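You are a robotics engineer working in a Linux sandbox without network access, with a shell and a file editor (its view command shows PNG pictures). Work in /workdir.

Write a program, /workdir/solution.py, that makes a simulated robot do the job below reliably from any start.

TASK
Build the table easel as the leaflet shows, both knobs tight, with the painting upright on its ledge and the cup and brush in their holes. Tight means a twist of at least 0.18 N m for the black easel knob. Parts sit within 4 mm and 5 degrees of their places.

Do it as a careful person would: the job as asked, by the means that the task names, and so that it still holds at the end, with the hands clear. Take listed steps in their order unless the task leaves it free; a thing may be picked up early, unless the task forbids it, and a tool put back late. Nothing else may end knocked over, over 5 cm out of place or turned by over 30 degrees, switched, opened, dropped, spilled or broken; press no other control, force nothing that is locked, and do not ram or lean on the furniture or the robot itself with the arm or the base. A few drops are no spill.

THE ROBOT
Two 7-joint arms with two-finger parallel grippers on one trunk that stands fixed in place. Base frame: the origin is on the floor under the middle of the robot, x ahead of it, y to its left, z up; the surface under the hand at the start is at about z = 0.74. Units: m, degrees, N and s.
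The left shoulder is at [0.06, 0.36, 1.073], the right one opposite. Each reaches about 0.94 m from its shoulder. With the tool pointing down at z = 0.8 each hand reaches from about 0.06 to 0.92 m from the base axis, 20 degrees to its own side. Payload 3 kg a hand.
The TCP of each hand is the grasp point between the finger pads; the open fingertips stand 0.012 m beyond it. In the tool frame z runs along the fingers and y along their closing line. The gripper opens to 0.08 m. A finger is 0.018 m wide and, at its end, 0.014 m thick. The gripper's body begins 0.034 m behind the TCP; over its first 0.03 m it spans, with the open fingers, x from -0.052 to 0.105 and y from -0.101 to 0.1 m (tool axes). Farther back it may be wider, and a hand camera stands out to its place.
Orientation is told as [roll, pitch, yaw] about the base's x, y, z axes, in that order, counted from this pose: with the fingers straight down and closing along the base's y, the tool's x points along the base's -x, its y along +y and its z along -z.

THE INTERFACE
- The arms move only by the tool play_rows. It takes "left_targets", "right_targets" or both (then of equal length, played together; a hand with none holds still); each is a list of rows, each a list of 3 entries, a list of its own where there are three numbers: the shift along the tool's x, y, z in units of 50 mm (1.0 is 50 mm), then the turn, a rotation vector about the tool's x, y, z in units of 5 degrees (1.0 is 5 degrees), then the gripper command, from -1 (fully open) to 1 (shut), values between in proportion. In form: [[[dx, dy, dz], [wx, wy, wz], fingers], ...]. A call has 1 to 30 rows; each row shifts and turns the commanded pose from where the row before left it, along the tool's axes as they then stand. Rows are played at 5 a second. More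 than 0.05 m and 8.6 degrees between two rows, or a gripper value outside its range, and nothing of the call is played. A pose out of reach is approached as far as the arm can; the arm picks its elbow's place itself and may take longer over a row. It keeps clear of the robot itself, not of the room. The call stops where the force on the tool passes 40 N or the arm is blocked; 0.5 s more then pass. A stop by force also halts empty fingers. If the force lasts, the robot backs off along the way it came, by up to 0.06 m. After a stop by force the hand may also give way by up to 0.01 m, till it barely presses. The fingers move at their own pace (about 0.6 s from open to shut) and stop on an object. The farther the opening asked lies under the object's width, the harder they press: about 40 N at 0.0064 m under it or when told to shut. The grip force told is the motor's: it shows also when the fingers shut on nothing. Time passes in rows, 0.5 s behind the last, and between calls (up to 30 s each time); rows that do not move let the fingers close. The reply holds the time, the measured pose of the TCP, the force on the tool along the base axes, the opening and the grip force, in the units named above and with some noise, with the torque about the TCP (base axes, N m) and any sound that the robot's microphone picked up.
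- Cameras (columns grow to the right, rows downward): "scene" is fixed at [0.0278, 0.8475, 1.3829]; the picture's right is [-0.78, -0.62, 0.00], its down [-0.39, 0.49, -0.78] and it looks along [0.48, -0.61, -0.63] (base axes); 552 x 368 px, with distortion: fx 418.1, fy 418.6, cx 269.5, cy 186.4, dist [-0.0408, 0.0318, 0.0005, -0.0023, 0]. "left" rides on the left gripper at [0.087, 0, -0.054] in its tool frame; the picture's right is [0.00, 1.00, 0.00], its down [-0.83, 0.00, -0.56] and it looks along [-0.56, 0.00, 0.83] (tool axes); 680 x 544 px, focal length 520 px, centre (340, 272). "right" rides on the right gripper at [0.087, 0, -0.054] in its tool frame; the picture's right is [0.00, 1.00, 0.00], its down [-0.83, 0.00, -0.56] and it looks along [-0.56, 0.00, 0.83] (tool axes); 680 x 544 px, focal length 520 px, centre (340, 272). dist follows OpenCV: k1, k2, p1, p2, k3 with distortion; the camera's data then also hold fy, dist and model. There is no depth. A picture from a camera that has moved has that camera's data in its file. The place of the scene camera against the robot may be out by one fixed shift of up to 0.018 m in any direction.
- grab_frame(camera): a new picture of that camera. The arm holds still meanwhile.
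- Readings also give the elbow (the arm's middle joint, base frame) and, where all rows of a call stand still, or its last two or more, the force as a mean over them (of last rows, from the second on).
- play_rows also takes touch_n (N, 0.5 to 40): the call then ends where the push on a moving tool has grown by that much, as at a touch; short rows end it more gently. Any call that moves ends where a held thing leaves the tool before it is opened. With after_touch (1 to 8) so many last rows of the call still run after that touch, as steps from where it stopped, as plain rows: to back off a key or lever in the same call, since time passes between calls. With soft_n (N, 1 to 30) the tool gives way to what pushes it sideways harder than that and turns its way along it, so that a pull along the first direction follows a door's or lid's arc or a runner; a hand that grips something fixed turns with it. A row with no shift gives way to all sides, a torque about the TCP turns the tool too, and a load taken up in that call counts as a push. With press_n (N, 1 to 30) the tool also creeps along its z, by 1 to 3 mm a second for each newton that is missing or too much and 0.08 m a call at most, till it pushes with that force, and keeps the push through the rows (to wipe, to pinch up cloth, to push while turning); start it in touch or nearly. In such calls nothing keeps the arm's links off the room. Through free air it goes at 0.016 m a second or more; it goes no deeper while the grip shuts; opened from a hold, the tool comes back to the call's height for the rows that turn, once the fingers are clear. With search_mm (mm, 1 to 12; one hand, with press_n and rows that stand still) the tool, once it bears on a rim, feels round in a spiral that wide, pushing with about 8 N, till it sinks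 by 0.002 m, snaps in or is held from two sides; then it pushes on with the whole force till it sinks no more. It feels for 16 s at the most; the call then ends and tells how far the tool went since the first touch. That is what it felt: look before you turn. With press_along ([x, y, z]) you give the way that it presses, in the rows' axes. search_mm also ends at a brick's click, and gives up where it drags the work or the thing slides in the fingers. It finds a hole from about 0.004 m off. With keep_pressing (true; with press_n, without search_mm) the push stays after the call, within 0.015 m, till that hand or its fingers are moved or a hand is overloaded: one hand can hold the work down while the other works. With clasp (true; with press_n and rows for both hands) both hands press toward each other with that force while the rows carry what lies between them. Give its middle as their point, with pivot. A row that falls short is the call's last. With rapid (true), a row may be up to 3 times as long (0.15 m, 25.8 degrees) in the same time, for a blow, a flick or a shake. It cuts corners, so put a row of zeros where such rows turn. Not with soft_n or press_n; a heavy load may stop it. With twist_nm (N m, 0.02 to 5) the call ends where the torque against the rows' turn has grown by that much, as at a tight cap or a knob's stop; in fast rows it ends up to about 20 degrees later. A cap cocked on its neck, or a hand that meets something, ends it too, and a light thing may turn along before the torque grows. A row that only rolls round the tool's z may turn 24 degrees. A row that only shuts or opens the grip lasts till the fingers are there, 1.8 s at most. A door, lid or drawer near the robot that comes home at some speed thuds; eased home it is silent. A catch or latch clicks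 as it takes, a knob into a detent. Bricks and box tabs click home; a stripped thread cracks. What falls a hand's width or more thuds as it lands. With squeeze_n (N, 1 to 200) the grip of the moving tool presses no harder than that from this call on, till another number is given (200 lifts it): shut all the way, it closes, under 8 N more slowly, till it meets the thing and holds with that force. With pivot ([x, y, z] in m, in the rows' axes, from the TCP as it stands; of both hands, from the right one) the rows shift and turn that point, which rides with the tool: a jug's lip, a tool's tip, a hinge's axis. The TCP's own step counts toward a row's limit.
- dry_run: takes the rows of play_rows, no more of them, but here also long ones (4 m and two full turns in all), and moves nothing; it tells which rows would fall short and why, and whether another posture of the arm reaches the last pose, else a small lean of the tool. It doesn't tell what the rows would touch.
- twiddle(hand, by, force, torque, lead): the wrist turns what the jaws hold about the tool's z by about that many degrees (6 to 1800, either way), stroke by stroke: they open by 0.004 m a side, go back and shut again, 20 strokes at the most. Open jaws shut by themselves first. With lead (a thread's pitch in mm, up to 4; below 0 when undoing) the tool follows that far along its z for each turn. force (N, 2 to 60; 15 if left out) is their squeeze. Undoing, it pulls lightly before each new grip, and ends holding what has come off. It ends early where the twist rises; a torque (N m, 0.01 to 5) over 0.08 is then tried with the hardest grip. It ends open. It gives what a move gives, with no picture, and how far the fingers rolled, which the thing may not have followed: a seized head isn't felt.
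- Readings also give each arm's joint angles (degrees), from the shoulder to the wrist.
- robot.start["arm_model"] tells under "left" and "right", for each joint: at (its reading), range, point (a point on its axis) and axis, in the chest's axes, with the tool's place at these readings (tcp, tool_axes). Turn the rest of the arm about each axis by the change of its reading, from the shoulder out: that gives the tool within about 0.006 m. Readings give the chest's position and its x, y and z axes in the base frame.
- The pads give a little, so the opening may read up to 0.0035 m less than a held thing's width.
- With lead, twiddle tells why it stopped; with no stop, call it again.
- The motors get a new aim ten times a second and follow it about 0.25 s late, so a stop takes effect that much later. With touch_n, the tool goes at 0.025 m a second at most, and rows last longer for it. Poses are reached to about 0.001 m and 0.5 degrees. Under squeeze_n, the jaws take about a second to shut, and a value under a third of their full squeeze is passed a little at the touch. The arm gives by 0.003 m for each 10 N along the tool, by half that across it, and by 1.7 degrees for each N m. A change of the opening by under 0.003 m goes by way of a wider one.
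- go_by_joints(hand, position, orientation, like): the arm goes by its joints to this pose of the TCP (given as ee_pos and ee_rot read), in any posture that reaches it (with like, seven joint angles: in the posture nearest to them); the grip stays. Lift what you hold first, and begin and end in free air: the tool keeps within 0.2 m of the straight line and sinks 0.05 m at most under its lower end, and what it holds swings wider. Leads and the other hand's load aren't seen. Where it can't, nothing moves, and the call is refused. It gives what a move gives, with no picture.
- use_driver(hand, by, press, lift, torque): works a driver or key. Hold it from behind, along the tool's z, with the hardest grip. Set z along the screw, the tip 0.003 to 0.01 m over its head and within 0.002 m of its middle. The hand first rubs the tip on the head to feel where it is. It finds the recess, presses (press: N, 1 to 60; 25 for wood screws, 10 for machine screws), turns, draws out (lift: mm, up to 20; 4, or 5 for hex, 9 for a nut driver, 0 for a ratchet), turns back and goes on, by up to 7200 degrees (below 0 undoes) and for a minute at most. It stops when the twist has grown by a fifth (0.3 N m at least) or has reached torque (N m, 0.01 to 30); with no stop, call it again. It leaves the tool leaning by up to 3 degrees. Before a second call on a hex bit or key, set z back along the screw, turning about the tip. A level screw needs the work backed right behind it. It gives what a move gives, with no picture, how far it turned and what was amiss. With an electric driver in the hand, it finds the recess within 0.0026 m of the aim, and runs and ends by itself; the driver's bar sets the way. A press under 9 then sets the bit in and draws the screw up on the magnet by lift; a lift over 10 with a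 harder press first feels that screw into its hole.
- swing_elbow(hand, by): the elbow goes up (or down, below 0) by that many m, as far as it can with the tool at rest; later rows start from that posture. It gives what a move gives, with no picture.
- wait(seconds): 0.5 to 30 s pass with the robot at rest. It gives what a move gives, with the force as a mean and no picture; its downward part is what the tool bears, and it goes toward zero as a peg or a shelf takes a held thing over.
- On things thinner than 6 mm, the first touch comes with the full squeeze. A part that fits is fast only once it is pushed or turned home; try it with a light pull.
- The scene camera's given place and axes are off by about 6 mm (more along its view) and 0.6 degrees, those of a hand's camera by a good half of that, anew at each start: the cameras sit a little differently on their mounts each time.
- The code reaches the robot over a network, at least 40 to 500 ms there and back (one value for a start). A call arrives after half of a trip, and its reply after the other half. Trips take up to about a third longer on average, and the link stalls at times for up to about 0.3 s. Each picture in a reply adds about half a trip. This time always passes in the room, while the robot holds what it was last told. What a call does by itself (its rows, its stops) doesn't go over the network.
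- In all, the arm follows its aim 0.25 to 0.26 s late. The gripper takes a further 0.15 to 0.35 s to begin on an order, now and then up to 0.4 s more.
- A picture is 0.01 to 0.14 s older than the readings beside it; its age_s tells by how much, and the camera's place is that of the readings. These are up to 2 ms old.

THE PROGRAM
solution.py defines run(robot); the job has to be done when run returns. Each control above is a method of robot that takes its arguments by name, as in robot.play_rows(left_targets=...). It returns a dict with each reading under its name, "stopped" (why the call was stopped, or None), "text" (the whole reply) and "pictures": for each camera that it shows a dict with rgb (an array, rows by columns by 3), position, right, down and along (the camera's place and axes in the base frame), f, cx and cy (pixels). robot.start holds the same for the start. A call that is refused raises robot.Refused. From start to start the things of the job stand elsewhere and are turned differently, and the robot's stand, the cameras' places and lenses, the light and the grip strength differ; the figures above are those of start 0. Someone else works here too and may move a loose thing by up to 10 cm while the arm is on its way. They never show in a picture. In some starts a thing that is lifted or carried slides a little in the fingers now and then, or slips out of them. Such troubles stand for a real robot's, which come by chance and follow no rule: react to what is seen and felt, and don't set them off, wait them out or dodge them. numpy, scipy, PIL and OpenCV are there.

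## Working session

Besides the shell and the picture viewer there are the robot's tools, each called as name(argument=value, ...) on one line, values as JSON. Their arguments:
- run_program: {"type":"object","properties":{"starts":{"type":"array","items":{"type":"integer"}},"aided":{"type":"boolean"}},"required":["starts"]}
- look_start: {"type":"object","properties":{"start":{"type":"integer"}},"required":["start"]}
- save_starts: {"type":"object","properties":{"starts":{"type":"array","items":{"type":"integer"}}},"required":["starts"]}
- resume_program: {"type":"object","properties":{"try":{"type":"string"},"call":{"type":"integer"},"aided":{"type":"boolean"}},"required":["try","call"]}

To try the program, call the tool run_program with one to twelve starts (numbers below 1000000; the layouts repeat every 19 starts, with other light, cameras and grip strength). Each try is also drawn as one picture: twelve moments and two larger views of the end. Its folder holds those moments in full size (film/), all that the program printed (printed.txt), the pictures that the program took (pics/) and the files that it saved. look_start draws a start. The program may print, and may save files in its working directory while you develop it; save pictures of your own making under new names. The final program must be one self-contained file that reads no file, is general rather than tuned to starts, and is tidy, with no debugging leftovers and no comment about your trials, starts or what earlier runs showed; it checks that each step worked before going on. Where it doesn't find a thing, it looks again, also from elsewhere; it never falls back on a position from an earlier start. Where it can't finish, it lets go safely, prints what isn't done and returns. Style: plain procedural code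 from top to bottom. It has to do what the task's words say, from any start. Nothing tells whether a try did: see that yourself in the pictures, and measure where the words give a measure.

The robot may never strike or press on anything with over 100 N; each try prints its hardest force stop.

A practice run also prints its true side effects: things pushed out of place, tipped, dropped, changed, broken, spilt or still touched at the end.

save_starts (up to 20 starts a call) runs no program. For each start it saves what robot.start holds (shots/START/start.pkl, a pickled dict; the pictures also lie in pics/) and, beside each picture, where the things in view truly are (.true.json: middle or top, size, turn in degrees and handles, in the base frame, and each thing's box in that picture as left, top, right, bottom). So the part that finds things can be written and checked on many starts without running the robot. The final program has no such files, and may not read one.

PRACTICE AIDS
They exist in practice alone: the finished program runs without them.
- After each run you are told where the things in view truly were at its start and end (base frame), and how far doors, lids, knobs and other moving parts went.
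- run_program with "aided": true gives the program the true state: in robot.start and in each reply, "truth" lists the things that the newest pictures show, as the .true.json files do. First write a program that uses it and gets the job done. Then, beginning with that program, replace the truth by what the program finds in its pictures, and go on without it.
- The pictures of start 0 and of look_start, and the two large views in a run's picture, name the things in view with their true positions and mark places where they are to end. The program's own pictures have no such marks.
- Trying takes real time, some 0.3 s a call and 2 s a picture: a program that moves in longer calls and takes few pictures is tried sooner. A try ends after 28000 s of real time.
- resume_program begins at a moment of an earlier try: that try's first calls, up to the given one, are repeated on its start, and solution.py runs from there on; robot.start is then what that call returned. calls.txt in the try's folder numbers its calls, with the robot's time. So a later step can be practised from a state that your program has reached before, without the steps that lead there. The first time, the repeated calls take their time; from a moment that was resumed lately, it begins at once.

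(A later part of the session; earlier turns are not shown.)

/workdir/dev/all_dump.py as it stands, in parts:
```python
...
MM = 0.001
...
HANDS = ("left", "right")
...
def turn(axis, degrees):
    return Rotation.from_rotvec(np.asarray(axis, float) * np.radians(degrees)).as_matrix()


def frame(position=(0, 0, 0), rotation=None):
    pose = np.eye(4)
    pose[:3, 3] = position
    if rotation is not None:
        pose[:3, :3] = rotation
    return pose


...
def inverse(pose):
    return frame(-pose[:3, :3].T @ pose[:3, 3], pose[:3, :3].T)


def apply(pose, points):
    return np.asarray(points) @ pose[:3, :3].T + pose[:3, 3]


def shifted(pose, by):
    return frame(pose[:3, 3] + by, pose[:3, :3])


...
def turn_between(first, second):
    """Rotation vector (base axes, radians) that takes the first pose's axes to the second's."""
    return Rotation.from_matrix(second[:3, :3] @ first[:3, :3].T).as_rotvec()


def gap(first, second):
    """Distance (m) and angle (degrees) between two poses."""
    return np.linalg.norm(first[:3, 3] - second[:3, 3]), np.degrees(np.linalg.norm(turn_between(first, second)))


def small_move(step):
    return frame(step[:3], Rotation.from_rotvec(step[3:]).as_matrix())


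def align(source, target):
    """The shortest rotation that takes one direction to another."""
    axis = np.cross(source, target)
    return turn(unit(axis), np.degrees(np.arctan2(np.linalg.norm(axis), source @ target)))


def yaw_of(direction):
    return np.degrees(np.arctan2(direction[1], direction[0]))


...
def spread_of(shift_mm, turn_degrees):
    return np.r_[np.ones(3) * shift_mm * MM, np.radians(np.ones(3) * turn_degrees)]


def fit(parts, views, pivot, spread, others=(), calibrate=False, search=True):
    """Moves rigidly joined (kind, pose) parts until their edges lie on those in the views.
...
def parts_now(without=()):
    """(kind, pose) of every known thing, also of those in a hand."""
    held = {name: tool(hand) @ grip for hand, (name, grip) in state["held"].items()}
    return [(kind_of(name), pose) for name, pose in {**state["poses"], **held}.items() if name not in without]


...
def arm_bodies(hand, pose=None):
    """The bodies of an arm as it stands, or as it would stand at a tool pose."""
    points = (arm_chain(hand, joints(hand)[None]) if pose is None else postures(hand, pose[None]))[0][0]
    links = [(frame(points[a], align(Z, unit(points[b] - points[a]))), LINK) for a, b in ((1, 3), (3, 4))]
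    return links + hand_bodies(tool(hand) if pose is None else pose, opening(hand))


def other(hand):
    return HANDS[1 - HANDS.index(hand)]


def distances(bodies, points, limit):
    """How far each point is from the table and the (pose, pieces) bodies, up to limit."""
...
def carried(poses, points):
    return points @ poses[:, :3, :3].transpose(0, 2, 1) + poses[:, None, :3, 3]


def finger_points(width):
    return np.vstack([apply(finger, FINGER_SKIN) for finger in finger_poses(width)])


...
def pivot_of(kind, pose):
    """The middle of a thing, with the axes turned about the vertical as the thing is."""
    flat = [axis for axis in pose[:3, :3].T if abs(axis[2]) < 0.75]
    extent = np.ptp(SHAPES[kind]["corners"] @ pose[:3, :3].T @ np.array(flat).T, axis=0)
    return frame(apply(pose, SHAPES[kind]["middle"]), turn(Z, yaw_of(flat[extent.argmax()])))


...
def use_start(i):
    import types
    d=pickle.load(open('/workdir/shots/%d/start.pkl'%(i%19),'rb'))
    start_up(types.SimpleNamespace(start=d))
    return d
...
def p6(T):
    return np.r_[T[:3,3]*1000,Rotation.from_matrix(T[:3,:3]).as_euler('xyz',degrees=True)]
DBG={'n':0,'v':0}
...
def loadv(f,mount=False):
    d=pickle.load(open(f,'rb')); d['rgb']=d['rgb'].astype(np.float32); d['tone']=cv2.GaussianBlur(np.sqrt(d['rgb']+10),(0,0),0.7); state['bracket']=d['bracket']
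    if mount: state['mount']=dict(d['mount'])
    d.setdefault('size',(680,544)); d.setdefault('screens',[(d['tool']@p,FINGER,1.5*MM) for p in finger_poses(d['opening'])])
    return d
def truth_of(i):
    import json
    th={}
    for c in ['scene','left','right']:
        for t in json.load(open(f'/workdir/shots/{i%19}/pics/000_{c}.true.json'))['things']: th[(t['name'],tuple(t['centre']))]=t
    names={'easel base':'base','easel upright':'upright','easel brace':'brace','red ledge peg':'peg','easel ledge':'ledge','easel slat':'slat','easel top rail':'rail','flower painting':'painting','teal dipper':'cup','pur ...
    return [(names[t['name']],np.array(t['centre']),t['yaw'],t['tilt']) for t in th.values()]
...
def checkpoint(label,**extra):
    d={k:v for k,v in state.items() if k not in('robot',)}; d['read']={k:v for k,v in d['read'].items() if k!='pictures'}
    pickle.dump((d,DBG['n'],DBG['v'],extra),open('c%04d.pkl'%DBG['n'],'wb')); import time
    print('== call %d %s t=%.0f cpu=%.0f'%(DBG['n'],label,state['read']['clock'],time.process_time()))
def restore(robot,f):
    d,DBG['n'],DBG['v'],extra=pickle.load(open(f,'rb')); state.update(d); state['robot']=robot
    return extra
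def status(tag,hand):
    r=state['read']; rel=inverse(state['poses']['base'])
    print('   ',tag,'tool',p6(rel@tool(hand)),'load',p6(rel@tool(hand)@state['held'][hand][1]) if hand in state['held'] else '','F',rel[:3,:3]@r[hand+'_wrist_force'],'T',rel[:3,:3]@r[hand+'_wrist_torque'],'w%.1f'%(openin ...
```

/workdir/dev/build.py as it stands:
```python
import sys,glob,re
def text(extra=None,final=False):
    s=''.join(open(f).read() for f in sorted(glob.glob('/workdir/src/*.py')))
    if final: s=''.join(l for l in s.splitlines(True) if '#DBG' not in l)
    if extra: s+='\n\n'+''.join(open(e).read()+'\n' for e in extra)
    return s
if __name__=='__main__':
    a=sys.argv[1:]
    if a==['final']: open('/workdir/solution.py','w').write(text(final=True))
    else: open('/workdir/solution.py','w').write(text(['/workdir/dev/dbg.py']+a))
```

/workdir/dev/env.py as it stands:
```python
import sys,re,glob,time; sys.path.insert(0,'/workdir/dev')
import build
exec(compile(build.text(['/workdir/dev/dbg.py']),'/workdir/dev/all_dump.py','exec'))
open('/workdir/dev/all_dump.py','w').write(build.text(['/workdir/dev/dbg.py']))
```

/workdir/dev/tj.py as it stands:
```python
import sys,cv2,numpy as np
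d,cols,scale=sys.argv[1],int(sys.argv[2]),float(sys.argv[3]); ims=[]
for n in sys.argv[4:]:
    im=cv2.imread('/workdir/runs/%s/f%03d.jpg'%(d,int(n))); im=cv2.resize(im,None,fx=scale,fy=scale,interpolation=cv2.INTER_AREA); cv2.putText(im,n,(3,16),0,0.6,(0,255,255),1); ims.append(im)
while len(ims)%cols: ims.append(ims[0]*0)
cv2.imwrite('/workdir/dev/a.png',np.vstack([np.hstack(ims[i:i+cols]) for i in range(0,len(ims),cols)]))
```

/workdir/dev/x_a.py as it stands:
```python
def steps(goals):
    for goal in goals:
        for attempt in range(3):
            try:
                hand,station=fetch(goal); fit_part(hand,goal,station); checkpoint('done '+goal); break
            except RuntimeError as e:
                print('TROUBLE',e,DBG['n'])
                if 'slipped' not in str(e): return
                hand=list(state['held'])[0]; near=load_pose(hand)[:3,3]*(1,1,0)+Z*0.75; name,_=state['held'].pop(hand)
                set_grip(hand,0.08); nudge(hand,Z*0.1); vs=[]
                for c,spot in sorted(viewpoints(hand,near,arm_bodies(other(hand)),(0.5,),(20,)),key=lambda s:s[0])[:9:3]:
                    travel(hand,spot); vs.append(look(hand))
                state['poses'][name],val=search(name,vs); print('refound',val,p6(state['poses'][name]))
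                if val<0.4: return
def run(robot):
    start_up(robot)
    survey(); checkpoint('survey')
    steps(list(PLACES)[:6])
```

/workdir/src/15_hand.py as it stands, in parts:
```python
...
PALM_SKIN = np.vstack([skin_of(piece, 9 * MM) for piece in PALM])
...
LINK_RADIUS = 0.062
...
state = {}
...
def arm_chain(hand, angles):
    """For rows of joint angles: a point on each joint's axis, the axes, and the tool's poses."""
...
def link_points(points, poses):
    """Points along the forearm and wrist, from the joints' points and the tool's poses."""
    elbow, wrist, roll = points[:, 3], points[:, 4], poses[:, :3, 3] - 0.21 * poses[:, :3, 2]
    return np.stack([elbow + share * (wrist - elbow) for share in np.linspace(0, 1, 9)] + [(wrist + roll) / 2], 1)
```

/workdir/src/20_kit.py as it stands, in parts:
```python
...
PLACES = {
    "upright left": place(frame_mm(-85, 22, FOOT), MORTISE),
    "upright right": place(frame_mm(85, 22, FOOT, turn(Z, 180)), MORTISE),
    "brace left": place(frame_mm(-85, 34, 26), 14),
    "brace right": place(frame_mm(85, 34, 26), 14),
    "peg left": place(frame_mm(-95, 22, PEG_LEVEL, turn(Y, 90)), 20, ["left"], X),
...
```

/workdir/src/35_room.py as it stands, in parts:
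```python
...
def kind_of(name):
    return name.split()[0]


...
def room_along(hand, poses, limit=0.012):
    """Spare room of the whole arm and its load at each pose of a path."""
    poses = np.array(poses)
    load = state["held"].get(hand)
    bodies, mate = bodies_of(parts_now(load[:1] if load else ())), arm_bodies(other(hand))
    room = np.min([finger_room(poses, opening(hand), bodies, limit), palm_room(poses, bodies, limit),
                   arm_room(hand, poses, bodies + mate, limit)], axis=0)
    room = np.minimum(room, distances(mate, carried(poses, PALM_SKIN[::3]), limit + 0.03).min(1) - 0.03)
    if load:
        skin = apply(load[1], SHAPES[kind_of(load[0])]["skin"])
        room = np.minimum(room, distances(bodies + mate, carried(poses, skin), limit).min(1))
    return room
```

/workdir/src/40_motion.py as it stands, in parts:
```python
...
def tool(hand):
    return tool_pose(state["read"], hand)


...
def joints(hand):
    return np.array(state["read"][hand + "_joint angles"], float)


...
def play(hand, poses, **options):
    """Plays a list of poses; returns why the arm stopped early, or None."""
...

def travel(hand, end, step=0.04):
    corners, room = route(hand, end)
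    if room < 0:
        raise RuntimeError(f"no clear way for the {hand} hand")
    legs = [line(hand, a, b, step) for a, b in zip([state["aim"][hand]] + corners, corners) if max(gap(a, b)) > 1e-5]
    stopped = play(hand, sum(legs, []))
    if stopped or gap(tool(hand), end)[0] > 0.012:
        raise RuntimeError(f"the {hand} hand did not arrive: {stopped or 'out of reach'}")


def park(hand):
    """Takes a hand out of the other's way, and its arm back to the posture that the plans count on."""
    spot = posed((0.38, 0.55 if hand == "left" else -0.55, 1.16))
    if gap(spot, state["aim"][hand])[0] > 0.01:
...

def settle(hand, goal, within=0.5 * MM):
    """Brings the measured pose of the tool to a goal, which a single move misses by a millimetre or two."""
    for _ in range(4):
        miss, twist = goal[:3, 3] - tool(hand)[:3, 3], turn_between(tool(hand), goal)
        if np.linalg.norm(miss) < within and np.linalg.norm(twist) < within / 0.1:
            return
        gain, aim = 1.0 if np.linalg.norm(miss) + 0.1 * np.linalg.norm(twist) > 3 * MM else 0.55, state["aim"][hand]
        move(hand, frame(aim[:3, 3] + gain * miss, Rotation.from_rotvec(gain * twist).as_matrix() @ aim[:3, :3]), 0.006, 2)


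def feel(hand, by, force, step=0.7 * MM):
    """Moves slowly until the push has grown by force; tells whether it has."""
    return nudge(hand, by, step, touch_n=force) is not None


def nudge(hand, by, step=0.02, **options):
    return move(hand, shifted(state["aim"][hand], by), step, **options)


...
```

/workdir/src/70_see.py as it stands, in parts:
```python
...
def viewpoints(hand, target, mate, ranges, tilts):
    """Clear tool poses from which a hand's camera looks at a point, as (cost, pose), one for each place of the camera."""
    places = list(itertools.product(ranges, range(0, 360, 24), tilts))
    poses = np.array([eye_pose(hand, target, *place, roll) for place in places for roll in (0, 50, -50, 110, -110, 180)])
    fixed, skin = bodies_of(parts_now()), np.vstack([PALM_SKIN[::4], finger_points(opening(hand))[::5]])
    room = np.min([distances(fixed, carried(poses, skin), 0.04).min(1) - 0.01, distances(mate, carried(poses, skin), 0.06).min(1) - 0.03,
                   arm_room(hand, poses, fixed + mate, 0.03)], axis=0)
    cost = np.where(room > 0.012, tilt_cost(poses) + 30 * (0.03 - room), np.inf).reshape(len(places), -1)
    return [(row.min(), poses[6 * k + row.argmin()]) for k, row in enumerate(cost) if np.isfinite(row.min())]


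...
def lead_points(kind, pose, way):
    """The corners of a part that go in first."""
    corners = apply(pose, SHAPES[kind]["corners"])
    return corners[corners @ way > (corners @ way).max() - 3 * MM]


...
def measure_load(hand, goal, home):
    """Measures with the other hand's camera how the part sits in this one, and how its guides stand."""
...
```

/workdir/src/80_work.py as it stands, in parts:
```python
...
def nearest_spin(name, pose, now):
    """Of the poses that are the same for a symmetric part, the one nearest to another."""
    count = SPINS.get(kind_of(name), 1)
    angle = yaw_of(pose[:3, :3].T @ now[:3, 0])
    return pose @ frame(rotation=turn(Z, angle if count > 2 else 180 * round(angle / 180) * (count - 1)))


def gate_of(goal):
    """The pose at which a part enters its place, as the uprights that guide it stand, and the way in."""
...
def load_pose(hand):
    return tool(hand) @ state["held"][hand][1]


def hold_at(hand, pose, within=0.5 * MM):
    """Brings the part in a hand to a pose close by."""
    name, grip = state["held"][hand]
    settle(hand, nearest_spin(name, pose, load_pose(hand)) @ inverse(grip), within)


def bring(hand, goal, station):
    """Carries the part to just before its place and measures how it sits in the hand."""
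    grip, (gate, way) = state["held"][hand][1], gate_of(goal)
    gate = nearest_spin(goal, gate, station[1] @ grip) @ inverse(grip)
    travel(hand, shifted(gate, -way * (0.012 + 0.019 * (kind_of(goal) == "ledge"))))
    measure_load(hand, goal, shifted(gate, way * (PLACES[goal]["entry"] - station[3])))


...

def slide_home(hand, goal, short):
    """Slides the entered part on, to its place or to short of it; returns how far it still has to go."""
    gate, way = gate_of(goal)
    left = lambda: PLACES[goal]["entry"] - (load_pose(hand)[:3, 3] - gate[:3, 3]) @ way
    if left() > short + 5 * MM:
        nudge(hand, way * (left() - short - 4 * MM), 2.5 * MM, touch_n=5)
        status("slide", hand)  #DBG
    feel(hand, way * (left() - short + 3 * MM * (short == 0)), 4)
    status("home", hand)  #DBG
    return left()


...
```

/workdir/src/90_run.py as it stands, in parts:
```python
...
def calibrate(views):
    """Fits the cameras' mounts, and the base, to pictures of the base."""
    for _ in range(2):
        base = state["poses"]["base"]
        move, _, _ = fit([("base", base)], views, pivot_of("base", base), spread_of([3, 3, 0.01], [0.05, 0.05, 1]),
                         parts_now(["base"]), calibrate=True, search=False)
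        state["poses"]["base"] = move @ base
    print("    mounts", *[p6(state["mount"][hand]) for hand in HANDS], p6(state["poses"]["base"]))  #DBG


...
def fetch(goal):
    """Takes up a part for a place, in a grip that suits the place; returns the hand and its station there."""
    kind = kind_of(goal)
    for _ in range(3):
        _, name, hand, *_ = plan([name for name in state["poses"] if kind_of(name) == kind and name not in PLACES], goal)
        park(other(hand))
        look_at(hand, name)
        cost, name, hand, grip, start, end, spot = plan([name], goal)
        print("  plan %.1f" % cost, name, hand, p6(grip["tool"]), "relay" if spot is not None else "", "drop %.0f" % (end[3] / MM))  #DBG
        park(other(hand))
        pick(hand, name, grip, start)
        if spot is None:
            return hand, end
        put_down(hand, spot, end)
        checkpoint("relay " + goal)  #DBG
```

```bash
cd /workdir && grep -A70 "^58 " runs/017_start8/log.txt | cut -c1-230
```

```text
58 play_rows {'left_targets': 3} -> None
    left [405.6 222.8 945.5] [0.4, -50.0, -175.9] F[0.4, -0.4, -0.6] T[0.03, 0.01, 0.02] w24.0 g34 q[-8.8, 11.2, 23.1, 126.8, 11.2, 90.6, -164.7]
59 play_rows {'left_targets': 1} -> None
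    left [405.6 222.8 945.5] [0.4, -50.0, -175.8] F[1.0, -0.6, -0.5] T[-0.03, 0.01, -0.03] w24.0 g34 q[-8.8, 11.2, 23.1, 126.8, 11.2, 90.6, -164.7]
60 play_rows {'left_targets': 1} -> None
    left [406.3 221.9 945.5] [0.4, -50.0, -175.9] F[-0.4, 0.9, 0.0] T[-0.01, 0.01, -0.02] w24.0 g34 q[-8.7, 11.3, 23.1, 126.7, 11.2, 90.6, -164.6]
61 play_rows {'left_targets': 11, 'touch_n': 2.5} -> stopped in row 6 (left hand): the force on the tool changed by as much as was asked; the commanded pose now lies on the row's line, as far along as the tool got
    left [406.8 223.  943.2] [0.5, -50.1, -175.9] F[-1.0, -0.2, 0.4] T[-0.05, 0.04, 0.05] w24.0 g34 q[-8.8, 11.7, 23.0, 126.6, 11.1, 90.4, -164.7]
62 play_rows {'left_targets': 2} -> None
    left [405.9 222.7 945.4] [0.4, -50.0, -175.8] F[0.8, -0.2, -1.1] T[-0.01, 0.01, 0.02] w24.0 g34 q[-8.7, 11.2, 23.1, 126.8, 11.2, 90.6, -164.7]
63 play_rows {'left_targets': 1} -> None
    left [406.5 221.6 946.3] [0.4, -50.0, -175.9] F[-0.2, 0.6, -1.3] T[-0.04, -0.02, 0.0] w24.0 g34 q[-8.7, 11.3, 23.1, 126.6, 11.2, 90.7, -164.6]
64 play_rows {'left_targets': 1} -> None
    left [405.5 222.6 946.2] [0.4, -50.0, -175.8] F[0.2, -0.7, -0.5] T[0.02, 0.01, 0.01] w24.0 g34 q[-8.8, 11.2, 23.1, 126.8, 11.2, 90.7, -164.7]
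65 play_rows {'left_targets': 1} -> None
    left [406.4 223.1 945.9] [0.4, -50.0, -175.3] F[-0.2, 0.2, -1.0] T[-0.01, 0.01, 0.02] w24.0 g34 q[-8.9, 11.2, 23.0, 126.7, 11.4, 90.6, -164.5]
66 play_rows {'left_targets': 1} -> None
    left [406.7 222.3 945.8] [0.6, -49.3, -175.5] F[0.1, -0.5, -1.3] T[-0.02, -0.01, -0.03] w24.0 g34 q[-8.8, 10.8, 23.0, 127.1, 11.5, 89.9, -164.6]
67 play_rows {'left_targets': 11, 'touch_n': 2.5} -> stopped in row 5 (left hand): the force on the tool changed by as much as was asked; the commanded pose now lies on the row's line, as far along as the tool got
    left [406.5 222.6 943.9] [0.6, -49.3, -175.5] F[0.2, -0.7, 0.2] T[0.04, 0.0, -0.04] w24.0 g34 q[-8.8, 10.9, 23.0, 127.2, 11.5, 89.7, -164.6]
68 play_rows {'left_targets': 2} -> None
    left [406.4 222.4 946.3] [0.6, -49.3, -175.5] F[-0.7, 0.4, -1.3] T[-0.02, 0.0, 0.02] w24.0 g34 q[-8.8, 10.7, 23.0, 127.2, 11.6, 90.0, -164.7]
69 play_rows {'left_targets': 1} -> None
    left [406.6 222.1 946. ] [0.3, -50.0, -175.9] F[-0.1, -0.1, 0.1] T[-0.01, 0.04, 0.03] w24.0 g34 q[-8.7, 11.3, 23.1, 126.6, 11.1, 90.7, -164.6]
70 play_rows {'left_targets': 1} -> None
    left [406.6 222.3 945.9] [0.3, -50.0, -175.9] F[0.7, 0.1, -0.1] T[0.0, 0.03, 0.02] w24.0 g34 q[-8.7, 11.4, 23.1, 126.5, 11.1, 90.7, -164.6]
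71 play_rows {'left_targets': 1} -> None
    left [406.9 222.2 945.4] [0.5, -49.6, -175.7] F[0.0, 0.4, 0.0] T[0.0, 0.01, 0.01] w24.0 g34 q[-8.8, 11.1, 23.1, 126.9, 11.4, 90.2, -164.6]
72 play_rows {'left_targets': 11, 'touch_n': 2.5} -> stopped in row 7 (left hand): the force on the tool changed by as much as was asked; the commanded pose now lies on the row's line, as far along as the tool got
    left [407.3 220.8 944. ] [0.5, -49.6, -175.7] F[0.5, 0.4, -1.1] T[-0.01, -0.02, 0.01] w24.0 g34 q[-8.7, 11.4, 23.1, 126.8, 11.3, 90.0, -164.5]
73 play_rows {'left_targets': 2} -> None
    left [406.4 221.8 946.4] [0.5, -49.6, -175.7] F[0.6, 0.0, 0.2] T[0.0, 0.0, -0.01] w24.0 g34 q[-8.8, 11.0, 23.1, 126.9, 11.4, 90.3, -164.6]
74 play_rows {'left_targets': 1} -> None
    left [406.5 221.7 946.4] [0.5, -49.6, -175.7] F[-0.3, 0.6, 0.0] T[-0.01, -0.02, -0.01] w24.0 g34 q[-8.8, 11.0, 23.1, 126.9, 11.4, 90.3, -164.6]
75 play_rows {'left_targets': 1} -> None
    left [405.5 222.9 945. ] [0.5, -49.6, -175.7] F[-0.1, -0.1, -1.0] T[0.01, 0.01, -0.03] w24.0 g34 q[-8.8, 11.0, 23.0, 127.1, 11.4, 90.1, -164.7]
76 play_rows {'left_targets': 1} -> None
    left [405.9 222.6 946.1] [0.5, -49.6, -175.7] F[0.7, 0.8, 0.6] T[-0.02, 0.02, 0.01] w24.0 g34 q[-8.8, 10.9, 23.0, 127.1, 11.4, 90.3, -164.7]
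77 play_rows {'left_targets': 1} -> None
    left [405.8 222.6 945. ] [0.2, -50.3, -175.5] F[0.5, -0.3, -1.5] T[0.04, -0.01, 0.01] w24.0 g34 q[-8.8, 11.5, 23.0, 126.6, 11.3, 90.8, -164.5]
78 play_rows {'left_targets': 11, 'touch_n': 2.5} -> stopped in row 4 (left hand): the force on the tool changed by as much as was asked; the commanded pose now lies on the row's line, as far along as the tool got
    left [405.2 222.1 944. ] [0.2, -50.3, -175.5] F[-0.3, -0.1, 0.0] T[0.0, -0.02, 0.02] w24.0 g34 q[-8.7, 11.5, 23.0, 126.7, 11.3, 90.6, -164.4]
79 play_rows {'left_targets': 2} -> None
    left [405.7 221.6 947.4] [0.3, -50.3, -175.5] F[-1.2, -0.4, -1.0] T[0.01, -0.02, 0.03] w24.0 g34 q[-8.7, 11.2, 23.1, 126.6, 11.4, 91.0, -164.4]
80 play_rows {'left_targets': 1} -> None
    left [405.6 223.  945.2] [0.5, -49.6, -175.6] F[0.0, 0.6, -0.9] T[-0.02, 0.02, 0.0] w24.0 g34 q[-8.8, 10.9, 23.0, 127.2, 11.4, 90.1, -164.7]
81 play_rows {'left_targets': 1} -> None
    left [406.9 222.9 946. ] [0.5, -49.6, -175.7] F[-0.4, -0.2, -0.2] T[-0.01, 0.04, -0.01] w24.0 g34 q[-8.8, 11.0, 23.0, 126.8, 11.3, 90.4, -164.7]
82 play_rows {'left_targets': 1} -> None
    left [406.4 223.7 944.8] [0.5, -49.6, -176.2] F[-0.3, 0.7, -0.4] T[-0.03, -0.02, -0.04] w24.0 g34 q[-8.8, 11.1, 23.0, 126.9, 11.0, 90.3, -164.9]
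83 play_rows {'left_targets': 1} -> None
    left [405.3 222.9 946. ] [-0.2, -49.9, -175.2] F[-0.1, 0.1, -0.7] T[0.01, -0.01, 0.02] w24.0 g34 q[-8.7, 11.1, 23.0, 126.9, 11.2, 90.5, -164.3]
84 play_rows {'left_targets': 11, 'touch_n': 2.5} -> stopped in row 5 (left hand): the force on the tool changed by as much as was asked; the commanded pose now lies on the row's line, as far along as the tool got
    left [405.7 223.2 944.1] [-0.2, -49.9, -175.2] F[0.2, -0.5, -0.3] T[-0.01, 0.02, 0.02] w24.0 g34 q[-8.7, 11.3, 23.0, 126.9, 11.1, 90.3, -164.3]
85 play_rows {'left_targets': 2} -> None
    left [405.3 223.  947.5] [-0.2, -49.9, -175.2] F[0.2, 0.2, -1.1] T[-0.01, -0.03, 0.02] w24.0 g34 q[-8.7, 10.9, 23.0, 126.8, 11.2, 90.8, -164.3]
86 play_rows {'left_targets': 1} -> None
    left [406.7 221.4 946.1] [0.9, -50.0, -176.0] F[0.0, 0.5, -0.2] T[-0.01, 0.0, -0.01] w24.0 g34 q[-8.8, 11.3, 23.1, 126.6, 11.5, 90.6, -164.8]
87 play_rows {'left_targets': 1} -> None
    left [406.6 221.4 945.9] [0.5, -49.6, -175.7] F[0.0, 0.0, 0.2] T[0.01, -0.01, -0.02] w24.0 g34 q[-8.7, 11.0, 23.1, 126.9, 11.4, 90.2, -164.6]
88 play_rows {'left_targets': 11, 'touch_n': 2.5} -> stopped in row 5 (left hand): the force on the tool changed by as much as was asked; the commanded pose now lies on the row's line, as far along as the tool got
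    left [406.6 221.4 944. ] [0.5, -49.6, -175.7] F[0.7, -0.5, -0.7] T[0.0, 0.01, 0.01] w24.0 g34 q[-8.7, 11.2, 23.1, 126.9, 11.4, 90.0, -164.5]
89 play_rows {'left_targets': 2} -> None
    left [407.1 220.3 947.5] [0.5, -49.6, -175.7] F[0.6, 0.2, 0.4] T[0.0, 0.01, -0.04] w24.0 g34 q[-8.7, 11.0, 23.1, 126.7, 11.5, 90.5, -164.5]
```

```bash
cd /workdir && cat > dev/x_b.py <<'EOF'
def run(robot):
    ex=restore(robot,'/workdir/runs/017_start8/c0057.pkl'); hand=ex['hand']; goal='upright left'
    gate,way=gate_of(goal); B=state['poses']['base'][:3,:3]
    for off in [(0,0),(1.5,0),(0,1.5),(-1.5,-1.5),(2,-2),(0,0)]:
        hold_at(hand, shifted(gate, B@np.r_[off,0]*MM - way*2.5*MM),1*MM)
        feel(hand, way*7*MM, 2.5); status('touch %s'%(off,),hand)
        if (load_pose(hand)[:3,3]-gate[:3,3])@way<2.5*MM:
            t=state['read']['clock']
            st=play(hand,[state['aim'][hand]]*2,press_n=8,search_mm=4,press_along=(tool(hand)[:3,:3].T@way).tolist())
            state['aim'][hand]=tool(hand)
            status('search %.1fs'%(state['read']['clock']-t),hand); print([l for l in state['read']['text'].split('\n') if not l.startswith(('left_','right_','chest','clock'))])
        d=(load_pose(hand)[:3,3]-gate[:3,3])@way
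        nudge(hand,-way*(d+4*MM),3*MM)
    measure_load(hand,goal,tool(hand))
EOF
python3 dev/build.py dev/x_b.py
```

```text
(no output)
```

resume_program(try="017_start8", call=57)

```text
start 8: the program crashed; ended at 266 s after 24 calls; force stops 0; side effects: easel post1 is still touched; picture: runs/018_start8/film.png
truly, at the start (base frame, m): easel base middle [0.489, 0.207, 0.753], turned 5.0 degrees; easel upright middle [0.526, 0.648, 0.762], turned 5.0 degrees; easel brace middle [0.555, -0.13, 0.77], turned -90.0 degrees; red ledge peg middle [0.474, 0.026, 0.753], turned 0.0 degrees; easel upright middle [0.524, 0.596, 0.762], turned 5.0 degrees; easel brace middle [0.555, -0.175, 0.77], turned -90.0 degrees; red ledge peg middle [0.474, -0.056, 0.753], turned -180.0 degrees; easel ledge middle [0.447, 0.512, 0.769], turned 168.0 degrees; easel slat middle [0.53, -0.015, 0.765], turned -90.0 degrees; easel slat middle [0.575, -0.015, 0.765], turned -90.0 degrees; easel slat middle [0.62, -0.015, 0.765], turned -90.0 degrees; easel top rail middle [0.512, 0.428, 0.758], turned -3.0 degrees; flower painting middle [0.67, -0.015, 0.821], turned -90.0 degrees; teal dipper middle [0.537, -0.261, 0.757], turned 37.0 degrees; purple brush middle [0.66, -0.16, 0.823], turned -90.0 degrees; black easel knob middle [0.418, -0.216, 0.75], turned -127.0 degrees
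truly, at the end (base frame, m): easel base middle [0.489, 0.207, 0.753], turned 5.0 degrees; easel upright middle [0.526, 0.648, 0.762], turned 33.0 degrees; easel brace middle [0.555, -0.13, 0.77], turned -90.0 degrees; red ledge peg middle [0.474, 0.026, 0.753], turned 0.0 degrees; easel upright middle [0.403, 0.222, 0.879], turned 5.0 degrees; red ledge peg middle [0.474, -0.056, 0.753], turned -180.0 degrees; easel ledge middle [0.447, 0.512, 0.769], turned 168.0 degrees; easel slat middle [0.53, -0.015, 0.765], turned -90.0 degrees; easel slat middle [0.575, -0.015, 0.765], turned -90.0 degrees; easel slat middle [0.62, -0.015, 0.765], turned -90.0 degrees; easel top rail middle [0.512, 0.428, 0.758], turned -3.0 degrees; flower painting middle [0.67, -0.015, 0.821], turned -90.0 degrees; purple brush middle [0.66, -0.16, 0.823], turned -90.0 degrees; black easel knob middle [0.418, -0.216, 0.75], turned -127.0 degrees; black easel knob middle [0.676, 0.186, 0.747], turned -23.0 degrees; small parts board middle [0.535, -0.06, 0.754], turned -90.0 degrees
[ 0.02 -0.05 -0.01] w23.7 by as much as was asked; the c []
    search 17.3s tool [ -80.88   21.01  202.4  -179.86   50.01   -1.03] load [-86.98  20.56  25.26   0.14   0.29  -0.56] F [-0.73  0.85  6.1 ] T [ 0.07  0.12 -0.02] w23.7  []
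["left joints allow a turn about the tool's z of: [40.0, -280.0]", 'the left tool went since the first touch: [0.0, -0.0004, -0.0007]']
    touch (2, -2) tool [-77.11  20.47 202.7  179.54  49.71  -1.03] load [-82.3   18.75  25.54  -0.25  -0.01  -0.1 ] F [ 0.19 -0.12  0.7 ] T [ 0.01 -0.01  0.04] w23.7 by as much as was asked; the c []
    search 17.3s tool [-76.33  20.2  201.8  179.34  49.91  -1.63] load [-82.17  18.15  24.67  -0.37   0.2   -0.55] F [-0.6   0.13  7.6 ] T [-0.14  0.14 -0.02] w23.7  []
["left joints allow a turn about the tool's z of: [40.0, -280.0]", 'the left tool went since the first touch: [0.0006, -0.0002, -0.0007]']
    touch (0, 0) tool [-79.51  22.8  202.01 179.74  49.51  -0.83] load [-84.07  21.46  24.83  -0.13  -0.21  -0.05] F [ 0.58 -0.25 -0.1 ] T [ 0.03  0.02 -0.05] w23.7 by as much as was asked; the c []
    search 6.6s tool [-78.39  23.78 182.21 179.94  49.61  -0.53] load [-83.25  22.84   5.04   0.01  -0.11   0.09] F [ 0.39 -1.24  1.  ] T [-0.05  0.    0.01] w23.7 and): it sank and bears again, []
["left joints allow a turn about the tool's z of: [40.0, -290.0]", 'the left tool went since the first touch: [0.0003, 0.001, -0.0198]', 'stopped in row 2 (left hand): it sank and bears again, or is held from two sides; the commanded pose is now the measured one']
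Traceback (most recent call last):
  File "solution.py", line 1519, in run
    measure_load(hand,goal,tool(hand))
    ~~~~~~~~~~~~^^^^^^^^^^^^^^^^^^^^^^
  File "solution.py", line 1241, in measure_load
    views = easel_views(other(hand), name, pose, way, 0.3 * MM, arm_bodies(hand, home))
  File "solution.py", line 1210, in easel_views
    views = survey_point(hand, spots, told_by, np.diag(spread_of(3, 2) ** -2), corner_rates(lead, pivot, way), enough, 3)
  File "solution.py", line 1164, in survey_point
    travel(hand, spot)
    ~~~~~~^^^^^^^^^^^^
  File "solution.py", line 750, in travel
    raise RuntimeError(f"the {hand} hand did not arrive: {stopped or 'out of reach'}")
RuntimeError: the right hand did not arrive: out of reach
```

```bash
cd /workdir && cut -c1-250 runs/018_start8/printed.txt | head -30; tail -8 runs/018_start8/texts.txt; python3 dev/tj.py 017_start8 3 0.6 19 20 21
```

```text
    touch (0, 0) tool [-80.41  23.9  198.51 179.54  49.81  -1.03] load [-85.91  22.19  21.36  -0.25   0.09  -0.1 ] F [ 0.8  -1.08  1.  ] T [-0.14 -0.01  0.01] w23.7  []
    touch (1.5, 0) tool [-78.93  23.64 203.81 179.64  49.91  -1.03] load [-84.74  22.15  26.67  -0.18   0.19  -0.18] F [-0.79  1.28 -0.9 ] T [-0.01  0.02  0.01] w23.7 by as much as was asked; the c []
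    search 19.5s tool [-78.68  23.9  183.41 179.34  49.41  -0.93] load [-82.94  21.74   6.23  -0.39  -0.3    0.15] F [-0.58 -0.78  6.5 ] T [-0.03 -0.04  0.01] w23.7  []
["left joints allow a turn about the tool's z of: [40.0, -290.0]", 'the left tool went since the first touch: [0.0004, 0.0009, -0.0007]']
    touch (0, 1.5) tool [ -79.71   25.02  203.42 -179.76   49.71   -0.73] load [-84.88  24.72  26.25   0.2   -0.01  -0.34] F [ 1.02  0.21 -0.5 ] T [-0.02 -0.01 -0.  ] w23.7 by as much as was asked; the c []
    search 9.3s tool [ -79.15   22.03  183.41 -179.77   49.31   -0.04] load [-83.07  21.66   6.2    0.2   -0.41   0.36] F [0.81 0.03 0.1 ] T [-0.04  0.01  0.02] w23.7 and): it sank and bears again, []
["left joints allow a turn about the tool's z of: [100.0, -290.0]", 'the left tool went since the first touch: [0.0, -0.0026, -0.0201]', 'stopped in row 2 (left hand): it sank and bears again, or is held from two sides; the commanded pose is now the 
    touch (-1.5, -1.5) tool [-81.34  21.45 203.2  179.84  49.71  -0.83] load [-86.52  20.34  26.03  -0.06  -0.01  -0.13] F [ 0.53  0.35 -0.2 ] T [ 0.02 -0.05 -0.01] w23.7 by as much as was asked; the c []
    search 17.3s tool [ -80.88   21.01  202.4  -179.86   50.01   -1.03] load [-86.98  20.56  25.26   0.14   0.29  -0.56] F [-0.73  0.85  6.1 ] T [ 0.07  0.12 -0.02] w23.7  []
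["left joints allow a turn about the tool's z of: [40.0, -280.0]", 'the left tool went since the first touch: [0.0, -0.0004, -0.0007]']
    touch (2, -2) tool [-77.11  20.47 202.7  179.54  49.71  -1.03] load [-82.3   18.75  25.54  -0.25  -0.01  -0.1 ] F [ 0.19 -0.12  0.7 ] T [ 0.01 -0.01  0.04] w23.7 by as much as was asked; the c []
    search 17.3s tool [-76.33  20.2  201.8  179.34  49.91  -1.63] load [-82.17  18.15  24.67  -0.37   0.2   -0.55] F [-0.6   0.13  7.6 ] T [-0.14  0.14 -0.02] w23.7  []
["left joints allow a turn about the tool's z of: [40.0, -280.0]", 'the left tool went since the first touch: [0.0006, -0.0002, -0.0007]']
    touch (0, 0) tool [-79.51  22.8  202.01 179.74  49.51  -0.83] load [-84.07  21.46  24.83  -0.13  -0.21  -0.05] F [ 0.58 -0.25 -0.1 ] T [ 0.03  0.02 -0.05] w23.7 by as much as was asked; the c []
    search 6.6s tool [-78.39  23.78 182.21 179.94  49.61  -0.53] load [-83.25  22.84   5.04   0.01  -0.11   0.09] F [ 0.39 -1.24  1.  ] T [-0.05  0.    0.01] w23.7 and): it sank and bears again, []
["left joints allow a turn about the tool's z of: [40.0, -290.0]", 'the left tool went since the first touch: [0.0003, 0.001, -0.0198]', 'stopped in row 2 (left hand): it sank and bears again, or is held from two sides; the commanded pose is now the 
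Traceback (most recent call last):
  File "solution.py", line 1519, in run
    measure_load(hand,goal,tool(hand))
    ~~~~~~~~~~~~^^^^^^^^^^^^^^^^^^^^^^
  File "solution.py", line 1241, in measure_load
    views = easel_views(other(hand), name, pose, way, 0.3 * MM, arm_bodies(hand, home))
  File "solution.py", line 1210, in easel_views
    views = survey_point(hand, spots, told_by, np.diag(spread_of(3, 2) ** -2), corner_rates(lead, pivot, way), enough, 3)
  File "solution.py", line 1164, in survey_point
    travel(hand, spot)
right_grip_width: 0.08
right_gripper_force: 0.0
right_joint angles: [18.7, 23.0, 65.7, 125.0, -68.4, 78.6, 9.3]
right_elbow: [0.1833, -0.2392, 1.3518]
right hand out of reach, approached as far as the arm can: row 19 (row 19: the arm would meet the other arm; short by 0.004 m and 7.0 degrees)
right joints allow a turn about the tool's z of: [20.0, -220.0]
chest position: [0.0001, 0.0001, 1.0729]
chest axes: [[1.0, 0.0, 0.0], [0.0, 1.0, 0.0], [0.0, 0.0, 1.0]]
```

View /workdir/dev/a.png

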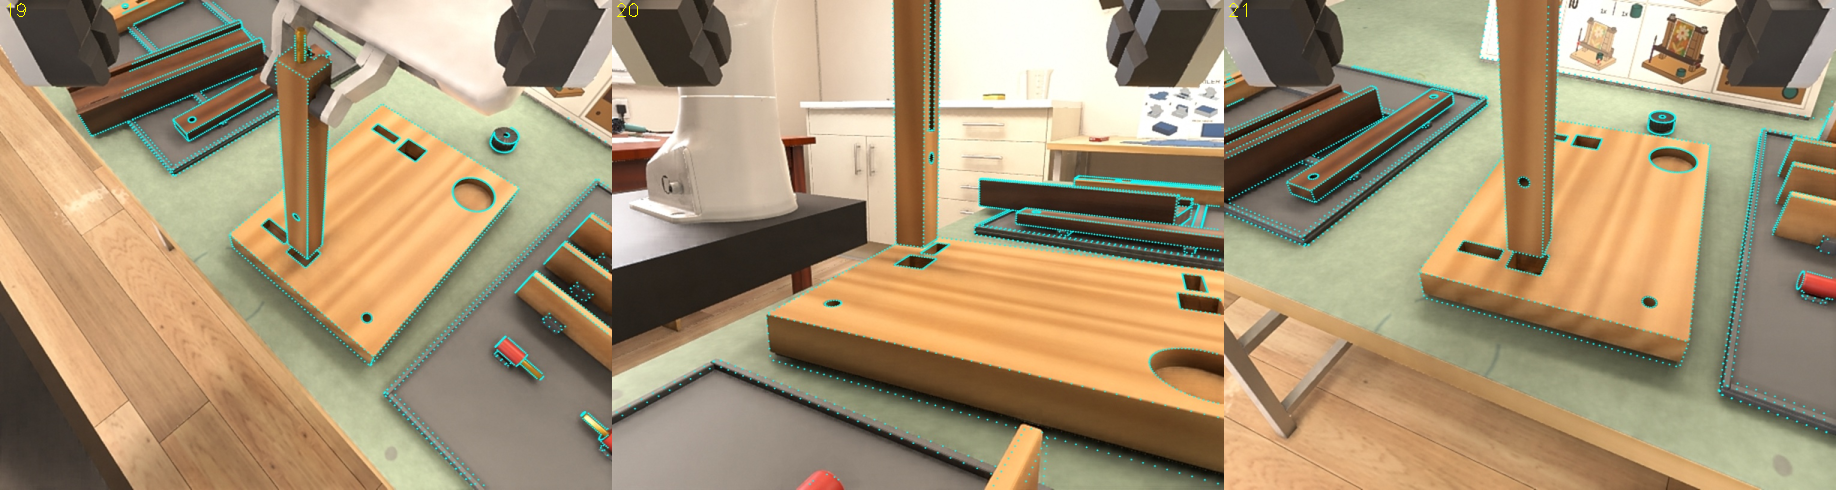

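```bash
cd /workdir/dev && export OMP_NUM_THREADS=1 OPENBLAS_NUM_THREADS=1 && cat > t_x.py <<'EOF'
from env import *
import ast
def last_read(run):
    t=open('../runs/%s/texts.txt'%run).read().split('## ')[-1]; r={}
    for l in t.split('\n')[1:]:
        k,_,v=l.partition(': ')
        try: r[k]=ast.literal_eval(v)
        except: pass
    return r
for run,i in(('017_start5',5),('018_start8',8)):
    use_start(i); state['read'].update(last_read(run)); state['table']=0
    for h in HANDS:
        mate=arm_bodies(other(h)); P=tool(h)[None]
        pts=arm_chain(h,joints(h)[None])[0]
        print(run,h,'palm-mate links',distances(mate[:2],carried(P,PALM_SKIN),.3).min(),'palm-hand',distances(mate[2:],carried(P,PALM_SKIN),.3).min(),'fing',distances(mate,carried(P,finger_points(.08)),.3).min(),'links',(distances(mate,link_points(pts,P),.3)-LINK_RADIUS).round(3))
        print(pts[0].round(3))
# calibration
for run,i in(('017_start5',5),('017_start8',8),('013_start2',2)):
    use_start(i); vs=[loadv('../runs/%s/v%03d.pkl'%(run,k)) for k in range(1,17)]
    state['poses']=dict(vs[-1]['poses']); state['mount']={h:np.eye(4) for h in HANDS}
    b=state['poses']['base']; state['poses']['base']=frame((*b[:2,3],0.74),turn(Z,yaw_of(b[:3,0])))
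    for it in range(3):
        base = state["poses"]["base"]
        move, q, d = fit([("base", base)], vs, pivot_of("base", base), spread_of([3, 3, 2], [0.02, 0.02, 1]), parts_now(["base"]), calibrate=True, search=False)
        state["poses"]["base"] = move @ base
        print(run,q,*[p6(state["mount"][hand]) for hand in HANDS], p6(state["poses"]["base"]),d[:3]*1000)
    print([t for t in truth_of(i) if t[0]=='base'])
EOF
python3 t_x.py
```

```text
017_start5 left palm-mate links 0.11778660274119339 palm-hand 0.08998787779064961 fing 0.0663234276859089 links [[0.17 0.14 0.12 0.11 0.1  0.12 0.13 0.15 0.19 0.21]]
[[0.06 0.36 1.07]
 [0.06 0.36 1.07]
 [0.19 0.39 1.36]
 [0.26 0.36 1.33]
 [0.57 0.24 1.12]
 [0.57 0.24 1.12]
 [0.54 0.17 1.  ]]
017_start5 right palm-mate links 0.1133138293325064 palm-hand 0.07494602648519885 fing 0.10032193704600731 links [[0.24 0.24 0.24 0.21 0.18 0.15 0.12 0.1  0.08 0.07]]
[[ 0.06 -0.36  1.07]
 [ 0.06 -0.36  1.07]
 [ 0.21 -0.19  1.29]
 [ 0.21 -0.13  1.24]
 [ 0.26  0.22  1.07]
 [ 0.26  0.22  1.07]
 [ 0.3   0.22  0.94]]
018_start8 left palm-mate links 0.21247659316177314 palm-hand 0.07395661233086162 fing 0.09259061575391771 links [[0.17 0.16 0.13 0.14 0.14 0.15 0.15 0.16 0.17 0.16]]
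[[0.06 0.36 1.07]
 [0.06 0.36 1.07]
 [0.12 0.37 1.38]
 [0.2  0.35 1.37]
 [0.51 0.26 1.15]
 [0.51 0.26 1.15]
 [0.48 0.23 1.01]]
018_start8 right palm-mate links 0.08866851398560725 palm-hand 0.10044948530196315 fing 0.07957952251749091 links [[0.24 0.24 0.24 0.24 0.24 0.24 0.21 0.17 0.14 0.1 ]]
[[ 0.06 -0.36  1.07]
 [ 0.06 -0.36  1.07]
 [ 0.18 -0.32  1.36]
 [ 0.18 -0.24  1.35]
 [ 0.15  0.1   1.15]
 [ 0.15  0.1   1.15]
 [ 0.2   0.15  1.03]]
017_start5 0.9518471785986548 [-1.03 -0.31  6.45  0.21  0.37  0.04] [-2.07 -1.97 -5.28 -0.2  -0.08 -0.04] [533.47 144.74 739.65   0.01  -0.    24.65] [0.03 0.04 0.08]
017_start5 0.9510775493459914 [-1.04 -0.31  6.45  0.21  0.37  0.04] [-2.08 -1.98 -5.28 -0.2  -0.08 -0.04] [533.47 144.74 739.65   0.03  -0.    24.65] [0.03 0.03 0.08]
017_start5 0.9517503171453809 [-1.05 -0.31  6.46  0.21  0.37  0.03] [-2.1  -1.99 -5.29 -0.2  -0.08 -0.04] [533.47 144.74 739.65   0.04  -0.    24.65] [0.03 0.03 0.08]
[('base', array([0.53, 0.14, 0.75]), 25.0, 0)]
017_start8 0.8673423734927005 [ 0.14 -1.92  1.15 -0.09 -0.16  0.02] [-0.6  -2.41  6.56  0.04  0.03 -0.08] [488.34 206.04 738.53  -0.02   0.02   5.23] [0.03 0.04 0.1 ]
017_start8 0.8725539031971434 [ 0.17 -1.95  1.17 -0.09 -0.17  0.02] [-0.59 -2.39  6.57  0.04  0.03 -0.08] [488.34 206.05 738.52  -0.04   0.03   5.24] [0.03 0.04 0.1 ]
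017_start8 0.8752673183372539 [ 0.22 -1.96  1.17 -0.09 -0.17  0.02] [-0.57 -2.36  6.56  0.04  0.03 -0.08] [488.33 206.06 738.53  -0.07   0.04   5.23] [0.03 0.04 0.1 ]
[('base', array([0.49, 0.21, 0.75]), 5.0, 0)]Traceback (most recent call last):
  File "/workdir/dev/t_x.py", line 19, in <module>
    use_start(i); vs=[loadv('../runs/%s/v%03d.pkl'%(run,k)) for k in range(1,17)]
                      ~~~~~^^^^^^^^^^^^^^^^^^^^^^^^^^^^^^^^
  File "/workdir/dev/all_dump.py", line 1480, in loadv
    d=pickle.load(open(f,'rb')); d['rgb']=d['rgb'].astype(np.float32); d['tone']=cv2.GaussianBlur(np.sqrt(d['rgb']+10),(0,0),0.7); state['bracket']=d['bracket']
                  ~~~~^^^^^^^^
FileNotFoundError: [Errno 2] No such file or directory: '../runs/013_start2/v001.pkl'
```

```bash
cd /workdir && python3 - <<'EOF'
import re
def sub(f,a,b,cnt=1):
    s=open(f).read(); assert a in s,(f,a); open(f,'w').write(s.replace(a,b,cnt))
# settle on lead points
s=open('src/40_motion.py').read()
a=s.index('def settle('); b=s.index('def feel(')
s=s[:a]+'''def settle(hand, goal, within, points=np.zeros((1, 3))):
    """Brings some points that ride with the tool to where a goal pose has them; a single move misses by a millimetre or two."""
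    for _ in range(5):
        now, aim = tool(hand), state["aim"][hand]
        misses, twist = apply(goal, points) - apply(now, points), turn_between(now, goal)
        miss, askew = misses.mean(0), np.linalg.norm(twist) > np.radians(0.8)
        if np.linalg.norm(misses, axis=1).max() < within and not askew:
            return
        gain = 1.0 if np.linalg.norm(miss) > 3 * MM or np.linalg.norm(twist) > np.radians(1.5) else 0.6
        twist *= askew or np.linalg.norm(misses - miss, axis=1).max() > 0.7 * within
        pivot = frame(apply(aim, points).mean(0))
        move(hand, pivot @ small_move(gain * np.r_[miss, twist]) @ inverse(pivot) @ aim, 0.006, 2)


'''+s[b:]
open('src/40_motion.py','w').write(s)
sub('src/40_motion.py','''    stopped = play(hand, sum(legs, []))
    if stopped or gap(tool(hand), end)[0] > 0.012:
        raise RuntimeError(f"the {hand} hand did not arrive: {stopped or 'out of reach'}")
''','''    stopped = play(hand, sum(legs, []))
    if stopped:
        raise RuntimeError(f"the {hand} hand was stopped on its way")
    if gap(tool(hand), end)[0] > 0.008 or gap(tool(hand), end)[1] > 3:
        state["aim"][hand] = tool(hand)
        if exact:
            raise RuntimeError(f"the {hand} hand did not arrive")
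''')
sub('src/40_motion.py','def travel(hand, end, step=0.04):','def travel(hand, end, step=0.04, exact=True):')
sub('src/70_see.py','            travel(hand, spot)\n','            travel(hand, spot, exact=False)\n')
sub('src/70_see.py','distances(mate, carried(poses, skin), 0.06).min(1) - 0.03','distances(mate, carried(poses, skin), 0.1).min(1) - 0.07')
sub('src/35_room.py','limit + 0.03).min(1) - 0.03)','limit + 0.06).min(1) - 0.06)')
sub('src/90_run.py','''    for _ in range(2):
        base = state["poses"]["base"]
''','''    for _ in range(2):
        base = state["poses"]["base"]
        base = state["poses"]["base"] = frame((*base[:2, 3], state["table"]), turn(Z, yaw_of(base[:3, 0])))
''')
sub('src/90_run.py','[0.05, 0.05, 1]','[0.01, 0.01, 1]')
s=open('src/80_work.py').read()
a=s.index('def hold_at('); b=s.index('def slide_home(')
s=s[:a]+'''def hold_at(hand, pose, way, within=0.45 * MM):
    """Brings the part in a hand to a pose close by, minding most the end that goes in first."""
    name, grip = state["held"][hand]
    lead = apply(inverse(tool(hand)), lead_points(kind_of(name), load_pose(hand), way))
    settle(hand, nearest_spin(name, pose, load_pose(hand)) @ inverse(grip), within, lead)


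def bring(hand, goal, station):
    """Carries the part to just before its place and measures how it sits in the hand."""
    grip, (gate, way) = state["held"][hand][1], gate_of(goal)
    gate = nearest_spin(goal, gate, station[1] @ grip) @ inverse(grip)
    travel(hand, shifted(gate, -way * (0.012 + 0.019 * (kind_of(goal) == "ledge"))))
    measure_load(hand, goal, shifted(gate, way * (PLACES[goal]["entry"] - station[3])))


HOPS = np.array([(0, 0), (0, 0), (0.7, 0), (-0.7, 0), (0, 0.7), (0, -0.7)]) * MM


def depth_of(hand, goal):
    gate, way = gate_of(goal)
    return (load_pose(hand)[:3, 3] - gate[:3, 3]) @ way


def enter(hand, goal):
    """Feels the part into its place, with small hops where it lands on the rim; tells whether it went in."""
    gate, way = gate_of(goal)
    across = state["poses"]["base"][:3, :3] @ align(-Z, PLACES[goal]["way"])[:, :2]
    for hop in HOPS:
        hold_at(hand, shifted(gate, across @ hop - way * 2 * MM), way)
        feel(hand, way * 7 * MM, 2.5)
        status("hop %s" % (hop / MM), hand)  #DBG
        if depth_of(hand, goal) > 2.5 * MM:
            return True
        nudge(hand, -way * 2.5 * MM, 2 * MM)
    return False


'''+s[b:]
s=s.replace('''    bring(hand, goal, station)
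    checkpoint("brought " + goal, hand=hand, station=station)  #DBG
    if not enter(hand, goal):
        raise''','''    for _ in range(3):
        bring(hand, goal, station)
        if enter(hand, goal):
            break
    else:
        raise''')
open('src/80_work.py','w').write(s)
EOF
python3 dev/build.py dev/x_a.py
```

```text
(no output)
```

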